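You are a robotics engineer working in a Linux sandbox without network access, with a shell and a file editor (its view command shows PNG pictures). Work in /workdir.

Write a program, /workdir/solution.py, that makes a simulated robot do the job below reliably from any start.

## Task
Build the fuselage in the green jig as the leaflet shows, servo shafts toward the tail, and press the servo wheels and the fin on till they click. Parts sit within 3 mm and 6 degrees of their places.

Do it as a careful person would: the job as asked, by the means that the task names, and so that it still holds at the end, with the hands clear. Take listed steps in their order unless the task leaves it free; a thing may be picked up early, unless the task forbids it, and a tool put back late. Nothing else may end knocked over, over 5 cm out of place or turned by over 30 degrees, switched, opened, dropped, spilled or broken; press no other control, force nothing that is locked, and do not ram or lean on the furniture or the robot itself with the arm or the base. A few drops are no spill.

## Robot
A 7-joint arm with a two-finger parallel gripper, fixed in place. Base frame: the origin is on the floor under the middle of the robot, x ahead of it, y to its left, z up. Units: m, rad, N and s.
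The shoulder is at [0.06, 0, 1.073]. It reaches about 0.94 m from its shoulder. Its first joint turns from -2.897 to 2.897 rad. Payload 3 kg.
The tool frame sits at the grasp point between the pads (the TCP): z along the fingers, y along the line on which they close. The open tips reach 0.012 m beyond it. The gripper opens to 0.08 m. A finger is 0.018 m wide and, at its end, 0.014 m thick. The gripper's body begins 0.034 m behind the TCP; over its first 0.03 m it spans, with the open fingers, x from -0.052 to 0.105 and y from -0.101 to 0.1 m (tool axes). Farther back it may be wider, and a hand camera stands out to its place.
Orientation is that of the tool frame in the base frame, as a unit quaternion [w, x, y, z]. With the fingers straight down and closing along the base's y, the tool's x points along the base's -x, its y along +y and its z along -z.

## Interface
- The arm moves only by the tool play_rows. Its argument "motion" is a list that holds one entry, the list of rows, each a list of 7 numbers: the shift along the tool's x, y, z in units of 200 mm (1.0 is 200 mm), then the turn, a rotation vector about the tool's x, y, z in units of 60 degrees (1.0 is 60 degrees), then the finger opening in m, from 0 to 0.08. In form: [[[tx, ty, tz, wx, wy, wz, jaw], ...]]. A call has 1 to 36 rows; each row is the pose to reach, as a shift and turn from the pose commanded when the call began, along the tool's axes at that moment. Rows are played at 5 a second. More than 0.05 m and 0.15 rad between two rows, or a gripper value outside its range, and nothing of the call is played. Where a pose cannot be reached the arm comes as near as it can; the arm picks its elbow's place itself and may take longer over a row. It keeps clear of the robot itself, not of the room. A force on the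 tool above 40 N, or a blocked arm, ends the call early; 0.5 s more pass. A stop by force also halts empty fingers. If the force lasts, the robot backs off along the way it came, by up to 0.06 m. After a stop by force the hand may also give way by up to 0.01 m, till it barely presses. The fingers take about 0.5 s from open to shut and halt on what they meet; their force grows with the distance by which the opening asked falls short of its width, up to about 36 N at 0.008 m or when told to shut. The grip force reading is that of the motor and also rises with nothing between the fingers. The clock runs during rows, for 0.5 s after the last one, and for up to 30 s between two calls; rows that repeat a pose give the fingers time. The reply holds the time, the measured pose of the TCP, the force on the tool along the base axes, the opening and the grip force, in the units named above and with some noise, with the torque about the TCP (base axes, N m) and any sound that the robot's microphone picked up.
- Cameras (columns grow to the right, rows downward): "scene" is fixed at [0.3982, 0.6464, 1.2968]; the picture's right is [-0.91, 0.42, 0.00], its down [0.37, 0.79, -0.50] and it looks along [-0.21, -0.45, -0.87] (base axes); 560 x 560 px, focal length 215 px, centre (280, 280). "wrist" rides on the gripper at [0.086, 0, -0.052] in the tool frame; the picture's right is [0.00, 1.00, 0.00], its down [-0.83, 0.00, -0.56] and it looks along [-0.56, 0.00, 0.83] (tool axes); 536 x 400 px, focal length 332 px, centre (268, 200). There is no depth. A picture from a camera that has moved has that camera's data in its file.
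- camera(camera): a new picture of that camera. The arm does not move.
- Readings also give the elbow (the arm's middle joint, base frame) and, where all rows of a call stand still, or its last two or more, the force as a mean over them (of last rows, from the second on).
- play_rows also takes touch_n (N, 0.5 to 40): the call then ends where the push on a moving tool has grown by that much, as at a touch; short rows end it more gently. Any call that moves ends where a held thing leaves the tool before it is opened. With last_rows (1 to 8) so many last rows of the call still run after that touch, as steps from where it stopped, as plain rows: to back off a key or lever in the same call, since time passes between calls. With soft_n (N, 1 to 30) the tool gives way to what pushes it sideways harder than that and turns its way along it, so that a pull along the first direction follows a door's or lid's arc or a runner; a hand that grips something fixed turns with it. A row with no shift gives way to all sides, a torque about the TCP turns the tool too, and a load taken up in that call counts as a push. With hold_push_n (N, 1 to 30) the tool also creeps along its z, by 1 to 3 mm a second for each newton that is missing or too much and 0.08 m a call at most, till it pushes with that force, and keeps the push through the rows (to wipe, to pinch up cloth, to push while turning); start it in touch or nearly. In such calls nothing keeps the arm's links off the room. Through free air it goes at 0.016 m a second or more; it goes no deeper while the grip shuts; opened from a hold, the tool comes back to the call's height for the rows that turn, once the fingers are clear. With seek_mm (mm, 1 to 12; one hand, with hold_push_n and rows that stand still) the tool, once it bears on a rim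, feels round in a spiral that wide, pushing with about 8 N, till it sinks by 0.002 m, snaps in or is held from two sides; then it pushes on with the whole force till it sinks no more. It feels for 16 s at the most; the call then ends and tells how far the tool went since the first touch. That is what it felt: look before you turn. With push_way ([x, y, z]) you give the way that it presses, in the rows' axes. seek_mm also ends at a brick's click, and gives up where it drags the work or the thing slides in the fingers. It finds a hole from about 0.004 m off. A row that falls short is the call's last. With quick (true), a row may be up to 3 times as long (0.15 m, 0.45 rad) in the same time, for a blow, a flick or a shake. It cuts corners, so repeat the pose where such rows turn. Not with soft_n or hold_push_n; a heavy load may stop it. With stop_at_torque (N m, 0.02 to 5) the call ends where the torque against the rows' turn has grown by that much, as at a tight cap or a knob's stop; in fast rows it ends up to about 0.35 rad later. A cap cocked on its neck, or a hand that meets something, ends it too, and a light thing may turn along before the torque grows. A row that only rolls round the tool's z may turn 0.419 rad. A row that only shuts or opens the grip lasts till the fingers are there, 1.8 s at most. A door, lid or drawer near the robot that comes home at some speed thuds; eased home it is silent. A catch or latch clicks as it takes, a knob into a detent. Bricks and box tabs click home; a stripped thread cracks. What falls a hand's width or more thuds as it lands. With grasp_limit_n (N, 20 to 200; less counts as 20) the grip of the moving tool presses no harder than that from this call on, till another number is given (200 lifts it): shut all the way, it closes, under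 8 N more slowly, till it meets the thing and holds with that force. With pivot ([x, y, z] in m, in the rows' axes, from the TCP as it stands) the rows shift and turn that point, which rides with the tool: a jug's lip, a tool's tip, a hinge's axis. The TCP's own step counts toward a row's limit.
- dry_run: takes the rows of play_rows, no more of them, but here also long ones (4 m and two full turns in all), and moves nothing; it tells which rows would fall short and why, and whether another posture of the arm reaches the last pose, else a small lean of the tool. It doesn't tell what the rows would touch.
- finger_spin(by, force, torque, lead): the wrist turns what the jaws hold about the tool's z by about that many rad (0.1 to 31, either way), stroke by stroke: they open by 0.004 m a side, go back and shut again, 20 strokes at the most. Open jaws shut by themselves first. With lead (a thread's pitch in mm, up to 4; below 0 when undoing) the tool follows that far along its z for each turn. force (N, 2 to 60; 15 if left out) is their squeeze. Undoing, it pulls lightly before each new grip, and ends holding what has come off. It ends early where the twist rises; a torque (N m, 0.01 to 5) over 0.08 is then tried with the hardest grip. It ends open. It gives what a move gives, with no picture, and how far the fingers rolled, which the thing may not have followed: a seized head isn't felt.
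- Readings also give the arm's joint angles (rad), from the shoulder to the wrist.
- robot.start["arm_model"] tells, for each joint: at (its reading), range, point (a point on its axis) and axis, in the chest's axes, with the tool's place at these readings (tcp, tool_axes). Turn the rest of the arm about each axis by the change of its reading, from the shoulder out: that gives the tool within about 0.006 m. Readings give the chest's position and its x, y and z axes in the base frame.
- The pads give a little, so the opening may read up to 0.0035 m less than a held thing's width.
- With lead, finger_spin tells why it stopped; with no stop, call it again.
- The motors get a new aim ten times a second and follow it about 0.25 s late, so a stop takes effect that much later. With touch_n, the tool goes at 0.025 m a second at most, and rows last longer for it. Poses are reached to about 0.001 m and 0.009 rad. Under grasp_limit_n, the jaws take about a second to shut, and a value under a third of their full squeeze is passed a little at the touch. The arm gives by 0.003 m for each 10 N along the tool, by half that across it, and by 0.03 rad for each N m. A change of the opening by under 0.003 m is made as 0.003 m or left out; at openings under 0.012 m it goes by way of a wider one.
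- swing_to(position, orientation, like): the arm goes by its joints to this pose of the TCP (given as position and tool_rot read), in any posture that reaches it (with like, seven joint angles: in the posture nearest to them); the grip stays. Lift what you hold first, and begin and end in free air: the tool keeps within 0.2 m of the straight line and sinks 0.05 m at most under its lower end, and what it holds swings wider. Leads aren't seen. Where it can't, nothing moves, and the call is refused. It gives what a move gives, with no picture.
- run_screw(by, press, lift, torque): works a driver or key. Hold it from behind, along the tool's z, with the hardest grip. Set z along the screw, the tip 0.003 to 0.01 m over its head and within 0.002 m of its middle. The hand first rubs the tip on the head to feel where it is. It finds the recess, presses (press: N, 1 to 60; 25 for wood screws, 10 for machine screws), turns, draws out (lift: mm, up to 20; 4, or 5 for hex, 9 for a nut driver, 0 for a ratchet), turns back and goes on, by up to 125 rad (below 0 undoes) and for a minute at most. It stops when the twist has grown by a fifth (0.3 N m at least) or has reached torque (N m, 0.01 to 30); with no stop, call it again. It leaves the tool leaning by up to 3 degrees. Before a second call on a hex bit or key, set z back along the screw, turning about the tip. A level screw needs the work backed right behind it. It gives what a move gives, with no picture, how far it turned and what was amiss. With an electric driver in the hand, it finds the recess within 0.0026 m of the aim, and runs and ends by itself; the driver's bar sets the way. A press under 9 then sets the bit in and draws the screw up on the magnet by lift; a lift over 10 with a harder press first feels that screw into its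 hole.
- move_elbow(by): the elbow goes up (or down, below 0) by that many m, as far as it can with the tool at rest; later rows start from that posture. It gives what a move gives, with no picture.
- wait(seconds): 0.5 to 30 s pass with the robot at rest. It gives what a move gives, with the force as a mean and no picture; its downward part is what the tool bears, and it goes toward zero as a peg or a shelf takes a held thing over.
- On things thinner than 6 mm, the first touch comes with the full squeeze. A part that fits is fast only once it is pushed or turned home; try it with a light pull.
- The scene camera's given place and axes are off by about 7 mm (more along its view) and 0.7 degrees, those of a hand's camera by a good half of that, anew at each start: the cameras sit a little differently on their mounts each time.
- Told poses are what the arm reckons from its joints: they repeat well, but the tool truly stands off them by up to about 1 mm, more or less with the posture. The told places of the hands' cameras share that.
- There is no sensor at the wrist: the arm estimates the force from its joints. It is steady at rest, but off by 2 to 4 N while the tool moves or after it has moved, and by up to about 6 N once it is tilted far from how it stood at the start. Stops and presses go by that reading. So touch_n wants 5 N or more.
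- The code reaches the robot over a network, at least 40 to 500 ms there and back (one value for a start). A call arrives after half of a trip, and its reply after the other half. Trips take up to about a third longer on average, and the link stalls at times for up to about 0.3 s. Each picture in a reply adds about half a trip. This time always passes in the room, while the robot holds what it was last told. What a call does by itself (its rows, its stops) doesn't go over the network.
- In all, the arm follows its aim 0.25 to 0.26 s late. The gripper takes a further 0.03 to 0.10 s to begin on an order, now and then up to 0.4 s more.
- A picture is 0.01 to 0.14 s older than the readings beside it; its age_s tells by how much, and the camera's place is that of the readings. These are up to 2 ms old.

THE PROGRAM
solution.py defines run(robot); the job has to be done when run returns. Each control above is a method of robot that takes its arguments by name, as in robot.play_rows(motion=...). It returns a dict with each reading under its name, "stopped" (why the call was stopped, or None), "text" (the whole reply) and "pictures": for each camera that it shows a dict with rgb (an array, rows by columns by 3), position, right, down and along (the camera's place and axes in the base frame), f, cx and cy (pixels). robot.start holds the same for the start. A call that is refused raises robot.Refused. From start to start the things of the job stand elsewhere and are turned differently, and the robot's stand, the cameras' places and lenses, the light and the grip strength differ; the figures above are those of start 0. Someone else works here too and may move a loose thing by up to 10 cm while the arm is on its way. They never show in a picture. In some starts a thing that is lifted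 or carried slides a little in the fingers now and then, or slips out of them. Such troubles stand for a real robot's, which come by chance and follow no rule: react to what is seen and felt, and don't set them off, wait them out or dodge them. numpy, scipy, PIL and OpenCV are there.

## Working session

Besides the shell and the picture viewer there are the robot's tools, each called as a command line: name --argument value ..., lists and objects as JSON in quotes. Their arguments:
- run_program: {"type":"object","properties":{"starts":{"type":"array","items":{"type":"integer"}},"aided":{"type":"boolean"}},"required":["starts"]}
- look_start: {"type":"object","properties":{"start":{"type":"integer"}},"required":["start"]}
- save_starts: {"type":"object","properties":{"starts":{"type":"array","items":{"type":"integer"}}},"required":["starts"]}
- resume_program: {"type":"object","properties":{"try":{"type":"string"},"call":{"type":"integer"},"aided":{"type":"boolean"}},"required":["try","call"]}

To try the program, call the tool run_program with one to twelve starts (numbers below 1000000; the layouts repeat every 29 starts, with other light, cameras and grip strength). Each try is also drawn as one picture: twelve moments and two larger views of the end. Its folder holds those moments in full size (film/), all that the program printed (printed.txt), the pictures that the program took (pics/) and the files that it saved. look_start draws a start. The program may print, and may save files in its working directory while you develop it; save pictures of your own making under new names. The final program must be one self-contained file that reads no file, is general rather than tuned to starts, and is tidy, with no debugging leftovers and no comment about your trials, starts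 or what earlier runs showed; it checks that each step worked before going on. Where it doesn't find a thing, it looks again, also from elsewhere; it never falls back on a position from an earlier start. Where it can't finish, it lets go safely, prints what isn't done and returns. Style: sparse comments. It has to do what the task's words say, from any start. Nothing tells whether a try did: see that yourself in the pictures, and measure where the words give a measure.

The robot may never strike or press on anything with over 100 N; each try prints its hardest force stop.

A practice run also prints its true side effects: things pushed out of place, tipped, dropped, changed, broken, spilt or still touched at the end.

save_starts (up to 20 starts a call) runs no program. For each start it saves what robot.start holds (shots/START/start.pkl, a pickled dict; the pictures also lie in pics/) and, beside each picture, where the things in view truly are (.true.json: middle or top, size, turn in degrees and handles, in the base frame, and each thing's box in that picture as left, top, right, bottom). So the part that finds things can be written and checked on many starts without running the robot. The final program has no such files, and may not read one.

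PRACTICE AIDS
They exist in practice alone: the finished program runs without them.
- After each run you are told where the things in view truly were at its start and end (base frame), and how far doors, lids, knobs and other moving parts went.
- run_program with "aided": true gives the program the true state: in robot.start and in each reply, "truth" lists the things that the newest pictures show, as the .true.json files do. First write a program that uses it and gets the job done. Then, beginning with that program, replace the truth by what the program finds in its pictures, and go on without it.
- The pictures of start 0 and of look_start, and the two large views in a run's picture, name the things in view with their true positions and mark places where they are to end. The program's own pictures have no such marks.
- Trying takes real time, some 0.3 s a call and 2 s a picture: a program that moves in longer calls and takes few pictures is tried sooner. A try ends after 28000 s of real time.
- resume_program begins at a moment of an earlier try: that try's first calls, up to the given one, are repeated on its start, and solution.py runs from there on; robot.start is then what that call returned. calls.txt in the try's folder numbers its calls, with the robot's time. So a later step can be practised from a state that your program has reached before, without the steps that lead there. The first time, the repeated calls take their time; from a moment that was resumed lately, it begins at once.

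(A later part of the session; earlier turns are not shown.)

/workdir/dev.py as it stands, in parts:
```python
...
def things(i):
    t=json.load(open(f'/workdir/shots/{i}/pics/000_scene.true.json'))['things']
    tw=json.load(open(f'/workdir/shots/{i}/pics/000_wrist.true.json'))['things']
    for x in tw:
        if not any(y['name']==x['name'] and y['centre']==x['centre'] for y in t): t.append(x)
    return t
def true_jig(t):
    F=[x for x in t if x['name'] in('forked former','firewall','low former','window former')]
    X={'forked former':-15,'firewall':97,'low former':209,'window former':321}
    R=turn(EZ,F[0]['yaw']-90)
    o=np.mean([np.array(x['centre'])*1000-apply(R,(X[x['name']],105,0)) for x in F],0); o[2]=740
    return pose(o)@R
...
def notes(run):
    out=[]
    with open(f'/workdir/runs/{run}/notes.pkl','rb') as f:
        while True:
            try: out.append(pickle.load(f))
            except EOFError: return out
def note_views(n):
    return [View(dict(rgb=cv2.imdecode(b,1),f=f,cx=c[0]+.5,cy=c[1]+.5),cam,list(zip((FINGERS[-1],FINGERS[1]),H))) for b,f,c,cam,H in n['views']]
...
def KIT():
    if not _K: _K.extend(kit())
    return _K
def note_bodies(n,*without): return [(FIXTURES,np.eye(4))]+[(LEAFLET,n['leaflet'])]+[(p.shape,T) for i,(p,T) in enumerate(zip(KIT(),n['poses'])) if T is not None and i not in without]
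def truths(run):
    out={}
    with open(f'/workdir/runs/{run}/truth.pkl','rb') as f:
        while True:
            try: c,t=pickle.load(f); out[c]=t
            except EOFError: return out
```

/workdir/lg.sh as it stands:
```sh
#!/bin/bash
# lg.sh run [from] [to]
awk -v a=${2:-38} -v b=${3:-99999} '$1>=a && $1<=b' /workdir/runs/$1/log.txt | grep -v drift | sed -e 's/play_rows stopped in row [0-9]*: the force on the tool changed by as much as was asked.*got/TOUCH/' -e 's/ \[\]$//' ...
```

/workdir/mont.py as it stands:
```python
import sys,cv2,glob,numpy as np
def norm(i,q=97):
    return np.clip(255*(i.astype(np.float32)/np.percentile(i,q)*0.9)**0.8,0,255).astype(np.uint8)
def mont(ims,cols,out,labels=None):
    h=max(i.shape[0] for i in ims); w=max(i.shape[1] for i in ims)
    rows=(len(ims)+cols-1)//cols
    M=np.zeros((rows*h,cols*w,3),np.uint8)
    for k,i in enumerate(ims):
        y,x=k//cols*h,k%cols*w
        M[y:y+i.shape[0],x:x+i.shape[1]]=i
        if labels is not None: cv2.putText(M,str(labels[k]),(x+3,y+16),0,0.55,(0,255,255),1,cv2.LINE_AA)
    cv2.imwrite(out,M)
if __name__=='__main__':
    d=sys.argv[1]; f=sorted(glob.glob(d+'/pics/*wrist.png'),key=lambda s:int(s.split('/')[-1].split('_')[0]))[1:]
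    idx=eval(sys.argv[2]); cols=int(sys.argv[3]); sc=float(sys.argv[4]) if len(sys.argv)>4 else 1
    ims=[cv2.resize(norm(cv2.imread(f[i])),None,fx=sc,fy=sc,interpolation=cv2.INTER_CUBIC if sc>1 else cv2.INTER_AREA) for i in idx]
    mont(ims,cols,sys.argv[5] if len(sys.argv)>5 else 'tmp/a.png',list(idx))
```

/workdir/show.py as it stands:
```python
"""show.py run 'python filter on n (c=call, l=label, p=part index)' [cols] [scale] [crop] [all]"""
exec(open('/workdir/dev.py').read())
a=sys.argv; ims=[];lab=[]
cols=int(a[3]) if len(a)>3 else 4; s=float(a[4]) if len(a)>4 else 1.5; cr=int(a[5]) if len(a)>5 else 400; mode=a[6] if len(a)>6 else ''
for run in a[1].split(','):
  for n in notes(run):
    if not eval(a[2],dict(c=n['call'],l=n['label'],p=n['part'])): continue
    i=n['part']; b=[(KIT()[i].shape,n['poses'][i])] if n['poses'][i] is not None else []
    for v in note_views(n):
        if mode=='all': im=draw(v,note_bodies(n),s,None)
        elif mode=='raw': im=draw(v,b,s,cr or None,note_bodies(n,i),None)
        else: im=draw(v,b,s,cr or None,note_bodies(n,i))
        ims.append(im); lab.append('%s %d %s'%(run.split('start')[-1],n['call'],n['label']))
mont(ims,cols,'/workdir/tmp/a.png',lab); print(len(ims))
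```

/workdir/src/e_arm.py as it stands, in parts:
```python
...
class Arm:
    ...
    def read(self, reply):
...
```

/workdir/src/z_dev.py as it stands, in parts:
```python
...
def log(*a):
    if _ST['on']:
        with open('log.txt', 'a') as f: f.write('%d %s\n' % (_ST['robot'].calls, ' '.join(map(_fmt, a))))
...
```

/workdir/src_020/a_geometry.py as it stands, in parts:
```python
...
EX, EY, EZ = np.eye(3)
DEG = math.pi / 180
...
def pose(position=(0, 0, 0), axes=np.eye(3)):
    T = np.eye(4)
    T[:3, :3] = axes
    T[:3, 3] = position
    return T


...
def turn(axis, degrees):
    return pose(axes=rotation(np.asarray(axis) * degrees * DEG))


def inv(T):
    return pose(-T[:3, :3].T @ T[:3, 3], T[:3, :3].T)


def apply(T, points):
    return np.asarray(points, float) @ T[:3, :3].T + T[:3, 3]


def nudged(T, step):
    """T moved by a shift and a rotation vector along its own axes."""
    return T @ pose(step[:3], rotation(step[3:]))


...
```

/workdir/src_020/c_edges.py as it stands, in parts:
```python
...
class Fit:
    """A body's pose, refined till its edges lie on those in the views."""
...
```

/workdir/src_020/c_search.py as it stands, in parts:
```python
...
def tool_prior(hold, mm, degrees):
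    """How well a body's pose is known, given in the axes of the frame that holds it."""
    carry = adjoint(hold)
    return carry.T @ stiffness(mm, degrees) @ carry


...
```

```bash
cd /workdir && grep -E "y0|n\(|n\?|tilt|TROU|!!" runs/025_start71/log.txt | cut -c1-420
```

```text
757 y0 46 dx,dz 0 0.60 tilt 0.5 (0.69)
771     78:72 n(0 0 0 t0) f(0 0 0 t1) 70:72 n(0 0 0 t0) f(0 0 0 t1) 60:73 n(0 0 0 t0) f(0 0 0 t0) 50:72 n(0 0 0 t0) f(0 0 0 t0) 40:72 n(0 0 0 t0) f(0 0 0 t0) 30:73 n(0 0 0 t1) f(0 0 0 t1) 23:72 n(0 0 0 t0) f(0 0 0 t0) 28:73 n(0 2 0 t4) f(0 0 0 t0) 50:73 n(0 2 1 t4) f(0 0 0 t0) 70:72 n(0 2 0 t4) f(0 0 0 t0) 92:73 n(0 1 0 t4) f(0 0 0 t0)
773 y0 46 dx,dz 0 1.30 tilt 0.5 (0.69)
787     78:72 n(0 0 0 t0) f(0 1 0 t1) 70:72 n(0 0 0 t0) f(0 1 0 t1) 60:72 n(0 0 0 t0) f(0 1 0 t1) 50:72 n(0 0 0 t0) f(0 0 0 t1) 40:72 n(0 0 0 t0) f(0 0 0 t0) 30:72 n(-1 0 0 t0) f(0 0 0 t0) 23:72 n(0 0 0 t0) f(0 0 0 t0) 28:72 n(0 0 0 t2) f(0 0 0 t0) 50:72 n(0 1 0 t4) f(0 0 0 t0) 70:72 n(0 1 0 t3) f(0 0 0 t0) 92:72 n(0 1 0 t4) f(0 0 0 t0)
789 y0 46 dx,dz 0 0 tilt 0.6 (0.69)
803     78:71 n(0 -1 0 t0) f(0 1 0 t2) 70:72 n(0 -1 0 t0) f(0 1 0 t2) 60:72 n(0 -1 0 t0) f(0 1 0 t2) 50:72 n(0 -1 0 t0) f(0 1 0 t2) 40:72 n(1 -1 0 t0) f(0 1 0 t2) 30:72 n(0 -1 0 t0) f(0 1 0 t1) 23:72 n(0 -1 0 t0) f(0 1 0 t1) 28:72 n(0 0 0 t1) f(0 0 0 t0) 50:72 n(0 1 0 t4) f(0 0 0 t0) 70:72 n(0 1 0 t4) f(0 0 0 t0) 92:72 n(0 1 0 t3) f(0 0 0 t0)
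805 y0 46 dx,dz 0.90 0.60 tilt 1.1 (0.68)
819     78:73 n(0 0 0 t0) f(0 0 0 t0) 70:73 n(0 0 0 t0) f(0 0 0 t0) 60:73 n(0 0 0 t0) f(0 0 0 t0) 50:73 n(0 0 1 t1) f(0 0 0 t0) 40:73 n(1 0 0 t0) f(0 1 0 t1) 30:73 n(1 0 1 t1) f(0 1 0 t1) 23:73 n(0 0 1 t0) f(0 1 0 t1) 28:73 n(0 2 1 t5) f(0 0 0 t1) 50:73 n(0 2 0 t5) f(0 -1 0 t1) 70:73 n(0 1 0 t3) f(0 0 0 t0) 92:73 n(0 1 0 t4) f(0 0 0 t0)
821 y0 46 dx,dz -0.90 0.60 tilt 1.1 (0.66)
835     78:73 n(-1 0 0 t0) f(0 1 0 t1) 70:73 n(-1 0 0 t0) f(0 1 0 t2) 60:73 n(-1 -1 0 t1) f(0 1 0 t2) 50:72 n(-1 0 0 t0) f(0 0 0 t0) 40:73 n(-1 0 0 t1) f(0 1 0 t1) 30:73 n(-1 0 0 t1) f(0 1 0 t1) 23:72 n(-1 0 0 t0) f(0 0 0 t0) 28:72 n(-1 2 0 t4) f(0 0 0 t0) 50:72 n(-1 1 0 t4) f(0 0 0 t0) 70:72 n(-1 1 0 t3) f(0 0 0 t0) 92:72 n(-1 1 0 t4) f(0 0 0 t0)
837 end tilt 0.9 (0.64)
844 !! play_rows TOUCH 
```

```bash
cd /workdir && export OMP_NUM_THREADS=1 PYTHONWARNINGS=ignore; cat > tmp/dw4.py <<'E'
exec(open('/workdir/dev.py').read())
np.set_printoptions(suppress=True,precision=1)
sh=KIT()[14].shape; ims=[]
for d in sorted(glob.glob('/workdir/runs/02[03]_*')):
    run=os.path.basename(d); N=[n for n in notes(run) if n['part'] in (14,15) and n['label']=='sight']
    T=truths(run); Jt=true_jig(things(int(run.split('start')[1])%29))
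    for m in N:
        G=m['tool']@m['grasped']
        if abs(G[0,3]-KIT()[m['part']].goal[0,3])>3 or m['call']>(1000 if '023' in run else 9999): continue
        def tz(c):
            ts=[apply(inv(Jt),np.array(t['centre'])*1000) for t in T.get(c,[]) if t['name']=='wing dowel' and 'yaw' in t]
            ts=[p for p in ts if np.linalg.norm(p-G[:3,3])<8]; return round(ts[0][2]-G[2,3],1) if ts else None
        z=tz(m['call'])
        if z is None or z<1.9: continue
        v=note_views(m); pr=tool_prior(m['grasped'],(0.3,0.6,0.2),(0.5,3,0.5))
        fs=[Fit(sh,G,v,note_bodies(m,m['part']),pr,(4,2.5,2.5),start=m['tool']@turn(EY,p)@m['grasped']) for p in (-4,-2,0,2,4,6)]
        f=max(fs,key=lambda f:f.score)
        print(run,m['call'],'y %.0f'%G[1,3],'truth',[tz(m['call']+k) for k in (-2,-1,0)],'fits',[(round(float(f.pose[2,3]-G[2,3]),1),round(float(f.score),2)) for f in fs])
E
python3 tmp/dw4.py | sed 's/np.float64//g' | cut -c1-220
```

```text
020_start66 754 y 69 truth [(2.0), (2.0), (2.0)] fits [(-0.3, 0.67), (-0.3, 0.67), (-0.3, 0.67), (-0.3, 0.67), (-0.3, 0.67), (-0.3, 0.67)]
020_start68 694 y 68 truth [(2.8), (2.8), (2.8)] fits [(0.8, 0.64), (0.8, 0.64), (0.8, 0.64), (0.8, 0.64), (0.8, 0.64), (0.8, 0.64)]
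020_start68 697 y 23 truth [(2.1), (2.1), (2.1)] fits [(0.9, 0.56), (0.9, 0.56), (0.9, 0.56), (0.9, 0.56), (0.9, 0.56), (1.0, 0.56)]
023_start71 791 y 68 truth [(1.9), (1.9), (1.9)] fits [(1.7, 0.64), (1.7, 0.64), (1.6, 0.64), (1.6, 0.64), (1.6, 0.64), (1.7, 0.64)]
023_start71 794 y 24 truth [(2.8), (2.8), (2.8)] fits [(1.5, 0.62), (1.5, 0.62), (1.5, 0.62), (1.5, 0.62), (1.5, 0.62), (1.5, 0.62)]
023_start71 805 y 92 truth [(2.0), (2.0), (2.0)] fits [(1.9, 0.63), (1.9, 0.63), (1.9, 0.63), (1.9, 0.63), (1.9, 0.63), (1.9, 0.63)]
023_start71 809 y 69 truth [(3.2), (3.2), (3.2)] fits [(2.0, 0.66), (2.0, 0.66), (2.0, 0.66), (2.0, 0.66), (2.0, 0.66), (2.0, 0.66)]
023_start71 812 y 25 truth [(3.5), (3.5), (3.5)] fits [(2.0, 0.61), (2.0, 0.61), (2.0, 0.61), (1.9, 0.61), (2.0, 0.61), (2.0, 0.61)]
023_start71 816 y 11 truth [(1.9), (1.9), (1.9)] fits [(1.9, 0.56), (1.9, 0.56), (1.9, 0.56), (1.9, 0.56), (1.9, 0.56), (1.9, 0.56)]
023_start71 820 y 96 truth [(2.1), (2.1), (2.1)] fits [(2.0, 0.66), (2.0, 0.65), (2.0, 0.66), (2.0, 0.66), (2.0, 0.65), (2.0, 0.66)]
023_start71 823 y 94 truth [(1.9), (1.9), (1.9)] fits [(2.0, 0.64), (2.0, 0.64), (2.0, 0.64), (2.0, 0.64), (2.0, 0.64), (2.0, 0.64)]
023_start71 827 y 71 truth [(4.1), (4.1), (4.1)] fits [(2.1, 0.65), (2.1, 0.65), (2.1, 0.65), (2.1, 0.65), (2.1, 0.65), (2.1, 0.65)]
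023_start71 830 y 24 truth [(2.2), (2.2), (2.2)] fits [(1.9, 0.59), (1.9, 0.59), (1.9, 0.59), (1.9, 0.59), (1.9, 0.59), (1.9, 0.59)]
023_start71 834 y 12 truth [(1.9), (1.9), (1.9)] fits [(1.9, 0.6), (1.9, 0.6), (1.9, 0.6), (1.9, 0.6), (1.9, 0.6), (1.9, 0.6)]
023_start72 745 y 70 truth [(2.8), (2.8), (2.8)] fits [(0.3, 0.69), (0.3, 0.69), (0.3, 0.69), (0.3, 0.68), (0.4, 0.68), (0.3, 0.69)]
023_start77 826 y 69 truth [(1.9), (1.9), (1.9)] fits [(0.3, 0.68), (0.3, 0.68), (0.3, 0.68), (0.3, 0.68), (0.3, 0.68), (0.3, 0.68)]
```

```bash
cd /workdir && grep drift runs/020_start66/log.txt | awk '$1>=736 && $1<=768'; echo; grep drift runs/023_start71/log.txt | awk '$1>=770 && $1<=835'; echo; grep drift runs/023_start72/log.txt | awk '$1>=725 && $1<=760'; export OMP_NUM_THREADS=1 PYTHONWARNINGS=ignore; python3 show.py 020_start66 "c in (750,754,757,760)" 2 1.3 0 all
```

```text
738 drift [-0.1 0.0 0.2|-0.1 -0.0 0.0] 0.49 365.92
747 drift [0.0 -0.8 -0.3|-0.3 -0.0 -0.0] 0.50 575.00
750 drift [0.0 -0.6 -0.4|-0.2 -0.0 -0.0] 0.43 444.00
754 drift [-0.1 -0.7 2.8|0.3 0.0 -0.0] 0.39 549.50
757 drift [0.1 0.2 0.9|0.3 -0.0 0.1] 0.26 259.30
760 drift [0.0 -0.2 -0.4|-0.1 0.1 0.1] 0.44 198.11
765 drift [0.0 0.3 1.2|0.5 0.0 0.0] 0.43 391.58
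768 drift [-0.1 0.4 0.1|0.1 0.1 0.0] 0.53 276.38

774 drift [-0.1 -0.1 -0.1|0.0 0.1 0.0] 0.62 334.80
784 drift [-0.1 -0.6 -0.2|-0.1 0.0 0.0] 0.52 517.50
787 drift [0.0 0.1 0.0|-0.0 -0.0 -0.0] 0.45 426.50
791 drift [-0.1 -0.5 -0.0|-0.1 -0.1 0.1] 0.40 471.50
794 drift [0.4 -0.1 1.7|0.1 -0.0 0.1] 0.34 445.18
798 drift [-0.1 0.1 -0.2|0.0 0.0 -0.0] 0.46 199.57
802 drift [-0.1 -0.4 0.1|-0.1 -0.0 0.1] 0.45 421.50
805 drift [0.0 -0.0 -0.2|-0.1 -0.0 -0.0] 0.44 424.00
809 drift [-0.3 -0.8 0.9|-0.2 0.0 0.1] 0.36 470.50
812 drift [0.4 -0.1 2.1|0.2 0.0 0.0] 0.34 437.73
816 drift [0.2 0.1 0.1|0.1 -0.1 -0.1] 0.44 199.75
820 drift [-0.2 -0.4 0.2|-0.2 0.0 -0.0] 0.45 419.00
823 drift [-0.2 -0.4 -0.0|-0.1 0.0 -0.1] 0.46 421.00
827 drift [0.2 -0.4 2.3|0.4 -0.1 0.0] 0.39 516.50
830 drift [0.2 -0.1 0.7|0.0 0.0 -0.0] 0.39 410.23
834 drift [0.1 -0.2 -0.1|0.1 -0.1 -0.1] 0.44 185.58

727 drift [-0.0 -0.4 -0.1|-0.0 0.0 0.0] 0.63 373.17
737 drift [-0.1 -0.7 0.3|-0.2 0.0 0.0] 0.50 481.00
740 drift [0.1 -0.3 0.0|-0.0 -0.0 0.0] 0.47 453.00
745 drift [0.0 -0.5 2.8|0.4 0.1 0.0] 0.41 546.00
748 drift [0.2 -0.2 -0.2|0.1 -0.0 -0.0] 0.45 236.80
751 drift [0.1 -0.1 -0.1|0.0 -0.0 0.0] 0.45 194.61
756 drift [-0.1 0.4 1.4|0.5 -0.1 -0.2] 0.44 376.53
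760 drift [-0.1 0.2 0.1|0.1 0.0 -0.0] 0.73 529.17
4
```

View /workdir/tmp/a.png

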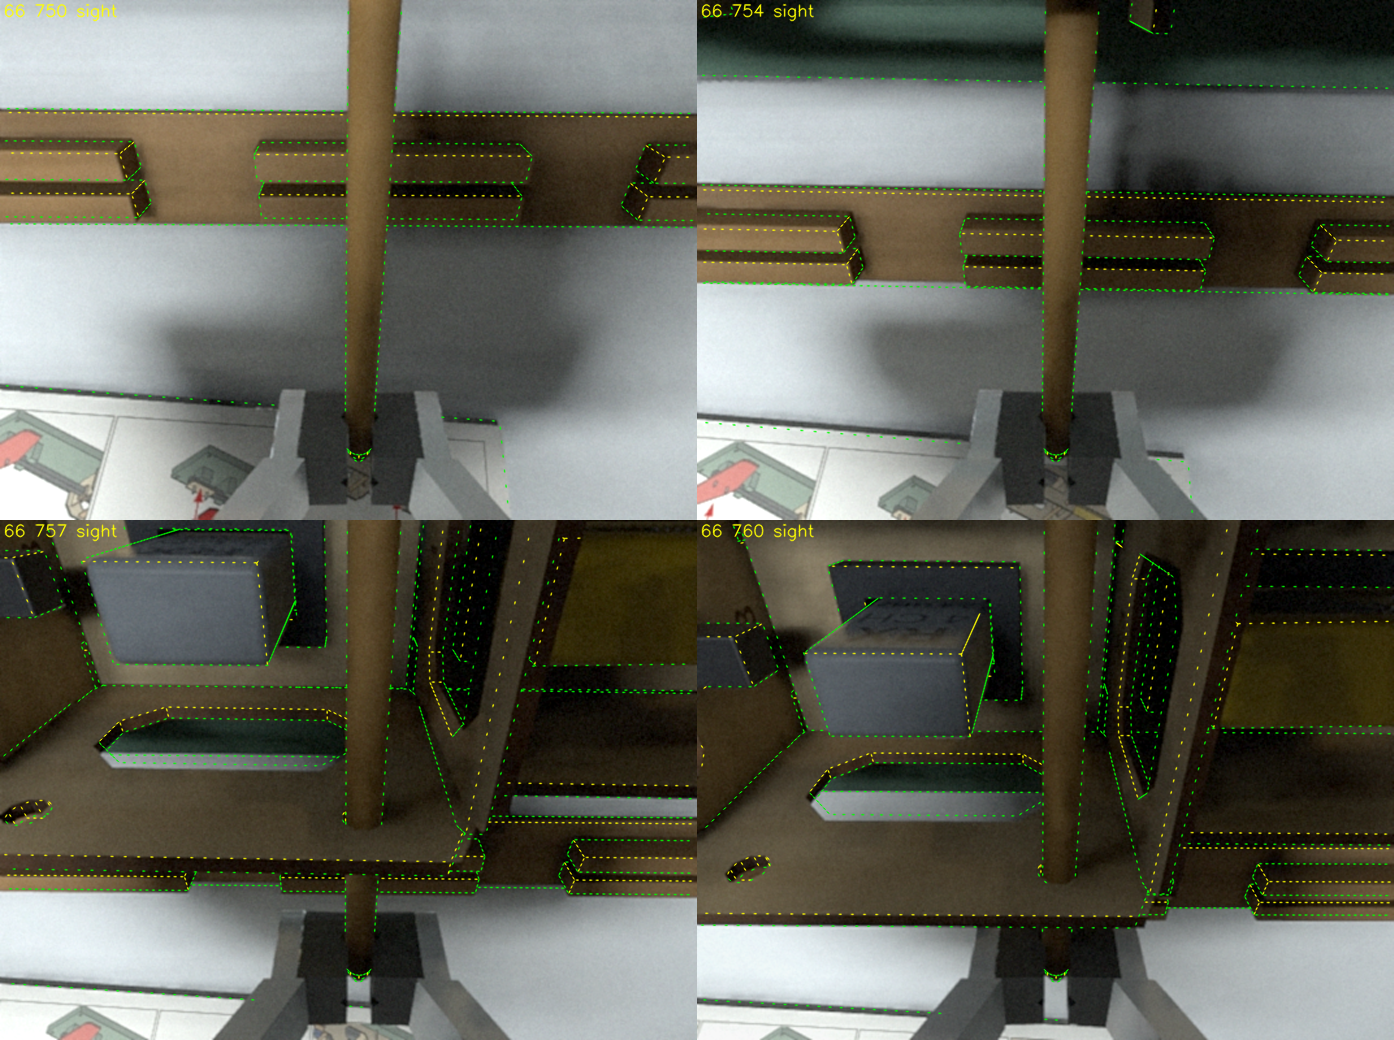

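```bash
cd /workdir && export OMP_NUM_THREADS=1 PYTHONWARNINGS=ignore; cat > tmp/dr.py <<'E'
exec(open('/workdir/dev.py').read())
import re
np.set_printoptions(suppress=True,precision=2,linewidth=160)
NAMES={0:'small battery',1:'receiver',2:'firewall',3:'window former',4:'forked former',5:'low former',6:'fuselage side',7:'fuselage side',9:'servo plate',10:'micro servo',11:'micro servo',16:'nose hatch',17:'tailplane',8:'tail boom'}
R=[];ALL=[]
for d in sorted(glob.glob('/workdir/runs/02[03]_*')):
    run=os.path.basename(d); D={}
    for l in open(d+'/log.txt'):
        if ' drift ' in l:
            w=re.findall(r'-?\d+\.?\d*',l); D[int(w[0])]=np.array(w[1:9],float)
            if 40<int(w[0])<900: ALL.append(D[int(w[0])])
    T=truths(run); Jt=true_jig(things(int(run.split('start')[1])%29))
    for m in notes(run):
        if m['label']!='sight' or m['part'] not in NAMES or m['call'] not in D or m['call']>1000: continue
        c=KIT()[m['part']].shape.middle; P=m['poses'][m['part']]; p=apply(P,c)
        ts=[apply(inv(Jt),np.array(t['centre'])*1000) for t in T.get(m['call'],[]) if t['name']==NAMES[m['part']] and 'yaw' in t]
        ts=[t for t in ts if np.linalg.norm(t-p)<5]
        if not ts: continue
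        cam=m['views'][0][3]; s=D[m['call']][:6]*[1,1,1,DEG,DEG,DEG]; raw=cam@inv(nudged(np.eye(4),s))
        p0=apply(raw@inv(cam),p)
        R.append([m['part'],*(ts[0]-p),*(ts[0]-p0),*D[m['call']][6:]])
R=np.array(R); ALL=np.array(ALL)
print('drift sd',ALL.std(0),'mean',ALL.mean(0),'share >1.2mm',(np.linalg.norm(ALL[:,:3],axis=1)>1.2).mean(), 'pcts',np.percentile(np.linalg.norm(ALL[:,:3],axis=1),[50,75,90,97,99]))
for k in sorted(set(R[:,0])):
    r=R[R[:,0]==k]; print(int(k),len(r),'with',r[:,1:4].mean(0),r[:,1:4].std(0),'without',r[:,4:7].mean(0),r[:,4:7].std(0),'half',((r[:,1:4]+r[:,4:7])/2).std(0))
    R[R[:,0]==k,1:4]-=r[:,1:4].mean(0); R[R[:,0]==k,4:7]-=r[:,1:4].mean(0)
for a in (0,.25,.5,.75,1): print(a,np.sqrt(((a*R[:,1:4]+(1-a)*R[:,4:7])**2).mean(0)))
E
python3 tmp/dr.py
```

```text
drift sd [  0.27   0.27   0.33   0.09   0.08   0.06   0.11 173.55] mean [ -0.02  -0.     0.02   0.02   0.     0.     0.63 457.84] share >1.2mm 0.02424056459036514 pcts [0.35 0.51 0.75 1.13 1.45]
0 52 with [ 0.22 -0.09  0.2 ] [0.45 0.47 0.45] without [0.3  0.04 0.18] [0.54 0.5  0.52] half [0.48 0.48 0.48]
1 54 with [-0.   -0.01  0.2 ] [0.43 0.54 0.47] without [-0.01  0.11  0.17] [0.48 0.62 0.51] half [0.44 0.57 0.48]
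2 50 with [0.01 0.11 0.14] [0.35 0.39 0.69] without [-0.02  0.15  0.1 ] [0.4  0.45 0.74] half [0.36 0.41 0.71]
3 49 with [ 0.02 -0.17  0.15] [0.34 0.51 0.42] without [ 0.05 -0.03  0.14] [0.39 0.48 0.45] half [0.35 0.48 0.43]
4 48 with [-0.03  0.18  0.21] [0.3  0.42 0.29] without [-0.08  0.21  0.18] [0.32 0.44 0.28] half [0.3  0.42 0.27]
5 45 with [ 0.07 -0.1   0.54] [0.34 0.38 0.52] without [ 0.06 -0.02  0.51] [0.35 0.4  0.53] half [0.33 0.38 0.52]
6 45 with [0.1  0.   0.08] [0.39 0.31 0.83] without [ 0.13  0.04 -0.03] [0.44 0.38 0.8 ] half [0.41 0.33 0.81]
7 49 with [ 0.2  -0.09 -0.42] [0.51 0.41 1.28] without [ 0.22  0.09 -0.4 ] [0.5  0.4  1.27] half [0.49 0.4  1.27]
8 63 with [-0.09 -0.    1.19] [0.48 0.32 0.69] without [-0.06  0.09  1.06] [0.5  0.36 0.73] half [0.48 0.32 0.7 ]
9 84 with [-0.15 -0.01  0.01] [0.41 0.37 0.4 ] without [-0.11  0.14 -0.1 ] [0.41 0.4  0.39] half [0.39 0.36 0.38]
10 45 with [0.03 0.01 0.77] [0.39 0.4  0.47] without [0.06 0.14 0.61] [0.4  0.43 0.37] half [0.38 0.4  0.4 ]
11 45 with [0.09 0.27 0.59] [0.33 0.41 0.45] without [0.09 0.33 0.59] [0.4  0.51 0.44] half [0.35 0.45 0.44]
16 35 with [0.81 0.04 0.33] [0.48 0.39 0.67] without [ 0.75  0.2  -0.11] [0.45 0.4  0.47] half [0.45 0.39 0.5 ]
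17 27 with [0.05 0.03 0.03] [0.33 0.38 0.35] without [ 0.01 -0.   -0.03] [0.36 0.33 0.35] half [0.31 0.33 0.34]
0 [0.43 0.46 0.63]
0.25 [0.42 0.44 0.61]
0.5 [0.4  0.42 0.61]
0.75 [0.4  0.41 0.61]
1 [0.4  0.41 0.62]
```

```bash
cd /workdir && t() { n=$(grep "$2" runs/023_start$1/log.txt | head -1 | cut -d' ' -f1); echo "== $1"; W=190 ./lg.sh 023_start$1 $((n-$3)) $((n+$4)) | grep -v "firm\|base "; }; t 70 "grip on the servo" 25 3; t 70 "no place" 12 0; t 76 "TROUBLE" 22 20; t 75 "40 N" 30 6
```

```text
== 70
526 pushed .21 [.8, .2, .7] [-.5 -.1 -.3|-.1 -.2 .1]
526 centre [-.5, -.8, 0]
533 check servo .44 .72 [.5 1.1 -.3|-.2 0 .2]
534 ===== 11 servo clock 838.10 cpu 53.73 real 734.00
540 find servo (524.6 -212.2 16.0|64.5 .1 .1) .51 .63
540 plan servo (225.0 -17.0 62.0|0 0 0) (0 0 14.7|90.0 0 180.0) 22.80 36.80 44.80 False 1.68
545 pre-grasp .54 .80 [-.4 .3 .5|0 .1 -.1]
547 down False False 31.07 [.6, .5, 1.1] [-.8 .4 .1|-.1 .1 0]
549 gripped 30.80 22.80 [.7, 0, -.3] [-.9 .4 .2|.1 .5 .1]
550 TROUBLE the grip on the servo failed 
552 ===== 11 servo clock 864.40 cpu 55.03 real 748.06
== 70
615 pushed 1.42 [-.2, .9, 2.0] [-.7 .5 -1.4|0 -.1 -.1]
616 bore 15 {} .32 [1.6, .6, 14.6] [-.5 -1.2 -.3|.3 -.4 -.1]
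617 !! play_rows  snap
617 bore 20 {} -.98 [2.7, 1.3, 20.8] [-.5 -.9 1.0|-.1 0 -.1]
618 bore 4 {} -.08 [2.8, .4, 5.4] [1.3 1.2 .1|-.4 .3 -.1]
618 centre [-.5, 1.8, 0]
619 centre [-.2, .9, 0]
626 check servo wheel .76 .86 [.1 -1.1 -.2|-.3 -1.0 -3.0]
627 ===== 13 servo wheel clock 993.70 cpu 60.86 real 865.75
627 TROUBLE no place to look from 
== 76
524 lined up [.7 -.2 0|.2 .2 .2]
526 pushed -.93 [-.4, -.9, -.3] [-.4 .4 .9|-.1 -.2 -.1]
526 centre [-.1, 1.2, 0]
527 centre [.8, .6, 0]
536 check servo .53 .68 [-.2 .4 -.2|.6 -.1 .1]
537 ===== 11 servo clock 887.80 cpu 55.72 real 794.36
543 find servo (686.0 -95.5 5.9|128.2 0 90.0) .59 .63
543 aside servo (-80.0 -125.0 16.7|0 0 8.0) (0 10.3 7.4|90.0 40.0 180.0) 32 41.00 46.00 False 10.01
546 !! play_rows TOUCH 
546 TROUBLE something is in the way: stopped in row 1: the force on the tool changed by as much as was asked; the commanded pose now lies on the row's line, as far along as the tool got 
548 ===== 11 servo clock 907.60 cpu 59.69 real 827.78
554 find servo (686.1 -95.5 5.9|128.5 0 90.0) .62 .57
554 aside servo (-80.0 -200.0 16.7|0 0 8.0) (0 9.6 2.2|-90.0 -60.0 180.0) 32 46.00 46.00 True 10.83
556 !! swing_to the force on the tool passed its limit at 40 N (the readings are from  
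556 TROUBLE the swing was stopped: the force on the tool passed its limit at 40 N (the readings are from after the stop); the commanded pose is now the measured one 
557 ===== 11 servo clock 924.50 cpu 63.78 real 841.46
563 find servo (686.0 -95.5 6.0|128.1 .1 90.1) .59 .58
563 aside servo (-80.0 -200.0 16.7|-30.0 0 8.0) (0 10.3 7.4|90.0 40.0 180.0) 32 41.00 46.00 False 11.77
566 !! play_rows TOUCH 
566 TROUBLE something is in the way: stopped in row 1: the force on the tool changed by as much as was asked; the commanded pose now lies on the row's line, as far along as the tool got 
== 75
653 in hand False [-.4 -.2 -.2|0 .2 -.1]
655 !! play_rows TOUCH 
655 set down [.4 0 1.2|-.1 -.3 .2]
658 ===== 10 servo clock 1175.30 cpu 135.92 real 1005.50
665 find servo (-34.9 175.4 5.9|30.5 .1 -90.0) .55 .56
665 aside servo (-80.0 39.9 17.0|180.0 0 -15.0) (0 -9.6 -.8|90.0 -60.0 180.0) 32 46.00 46.00 False 9.20
670 pre-grasp .67 .60 [-.2 0 -.5|.6 -.1 0]
672 !! play_rows TOUCH 
672 down True True 14.82 [.1, .4, .3] [-1.0 .1 -.3|0 -.1 -.1]
675 gripped 31.10 32 [1.4, 0, -.5] [-.4 .4 .3|.1 0 .3]
681 no low way
683 !! swing_to the force on the tool passed its limit at 40 N (the readings are from  
683 TROUBLE the swing was stopped: the force on the tool passed its limit at 40 N (the readings are from after the stop); the commanded pose is now the measured one 
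683 no low way
683 TROUBLE again no free way for the arm
683 no low way
683 TROUBLE again no free way for the arm
683 no low way
683 TROUBLE again no free way for the arm
684 !! play_rows the arm was blocked (forearm on something outside) 
686 !! play_rows the arm was blocked 
```

```bash
cd /workdir && ls && wc -l src/*.py
```

```text
__pycache__
ba.py
build.py
dev.py
ed.py
fin.py
hist.py
lay
lg.sh
lib0.py
meas.py
mont.py
pfit.py
pics
runs
shots
show.py
sim.py
sm.py
solution.py
src
src_015
src_020
start0
tmp
top.py
tr.py
   240 src/a_geometry.py
   119 src/b_models.py
   154 src/c_edges.py
   323 src/c_search.py
   100 src/d_jig.py
   210 src/e_arm.py
   177 src/f_parts.py
   304 src/g_bench.py
   221 src/h_plan.py
   457 src/i_build.py
    72 src/z_dev.py
  2377 total
```

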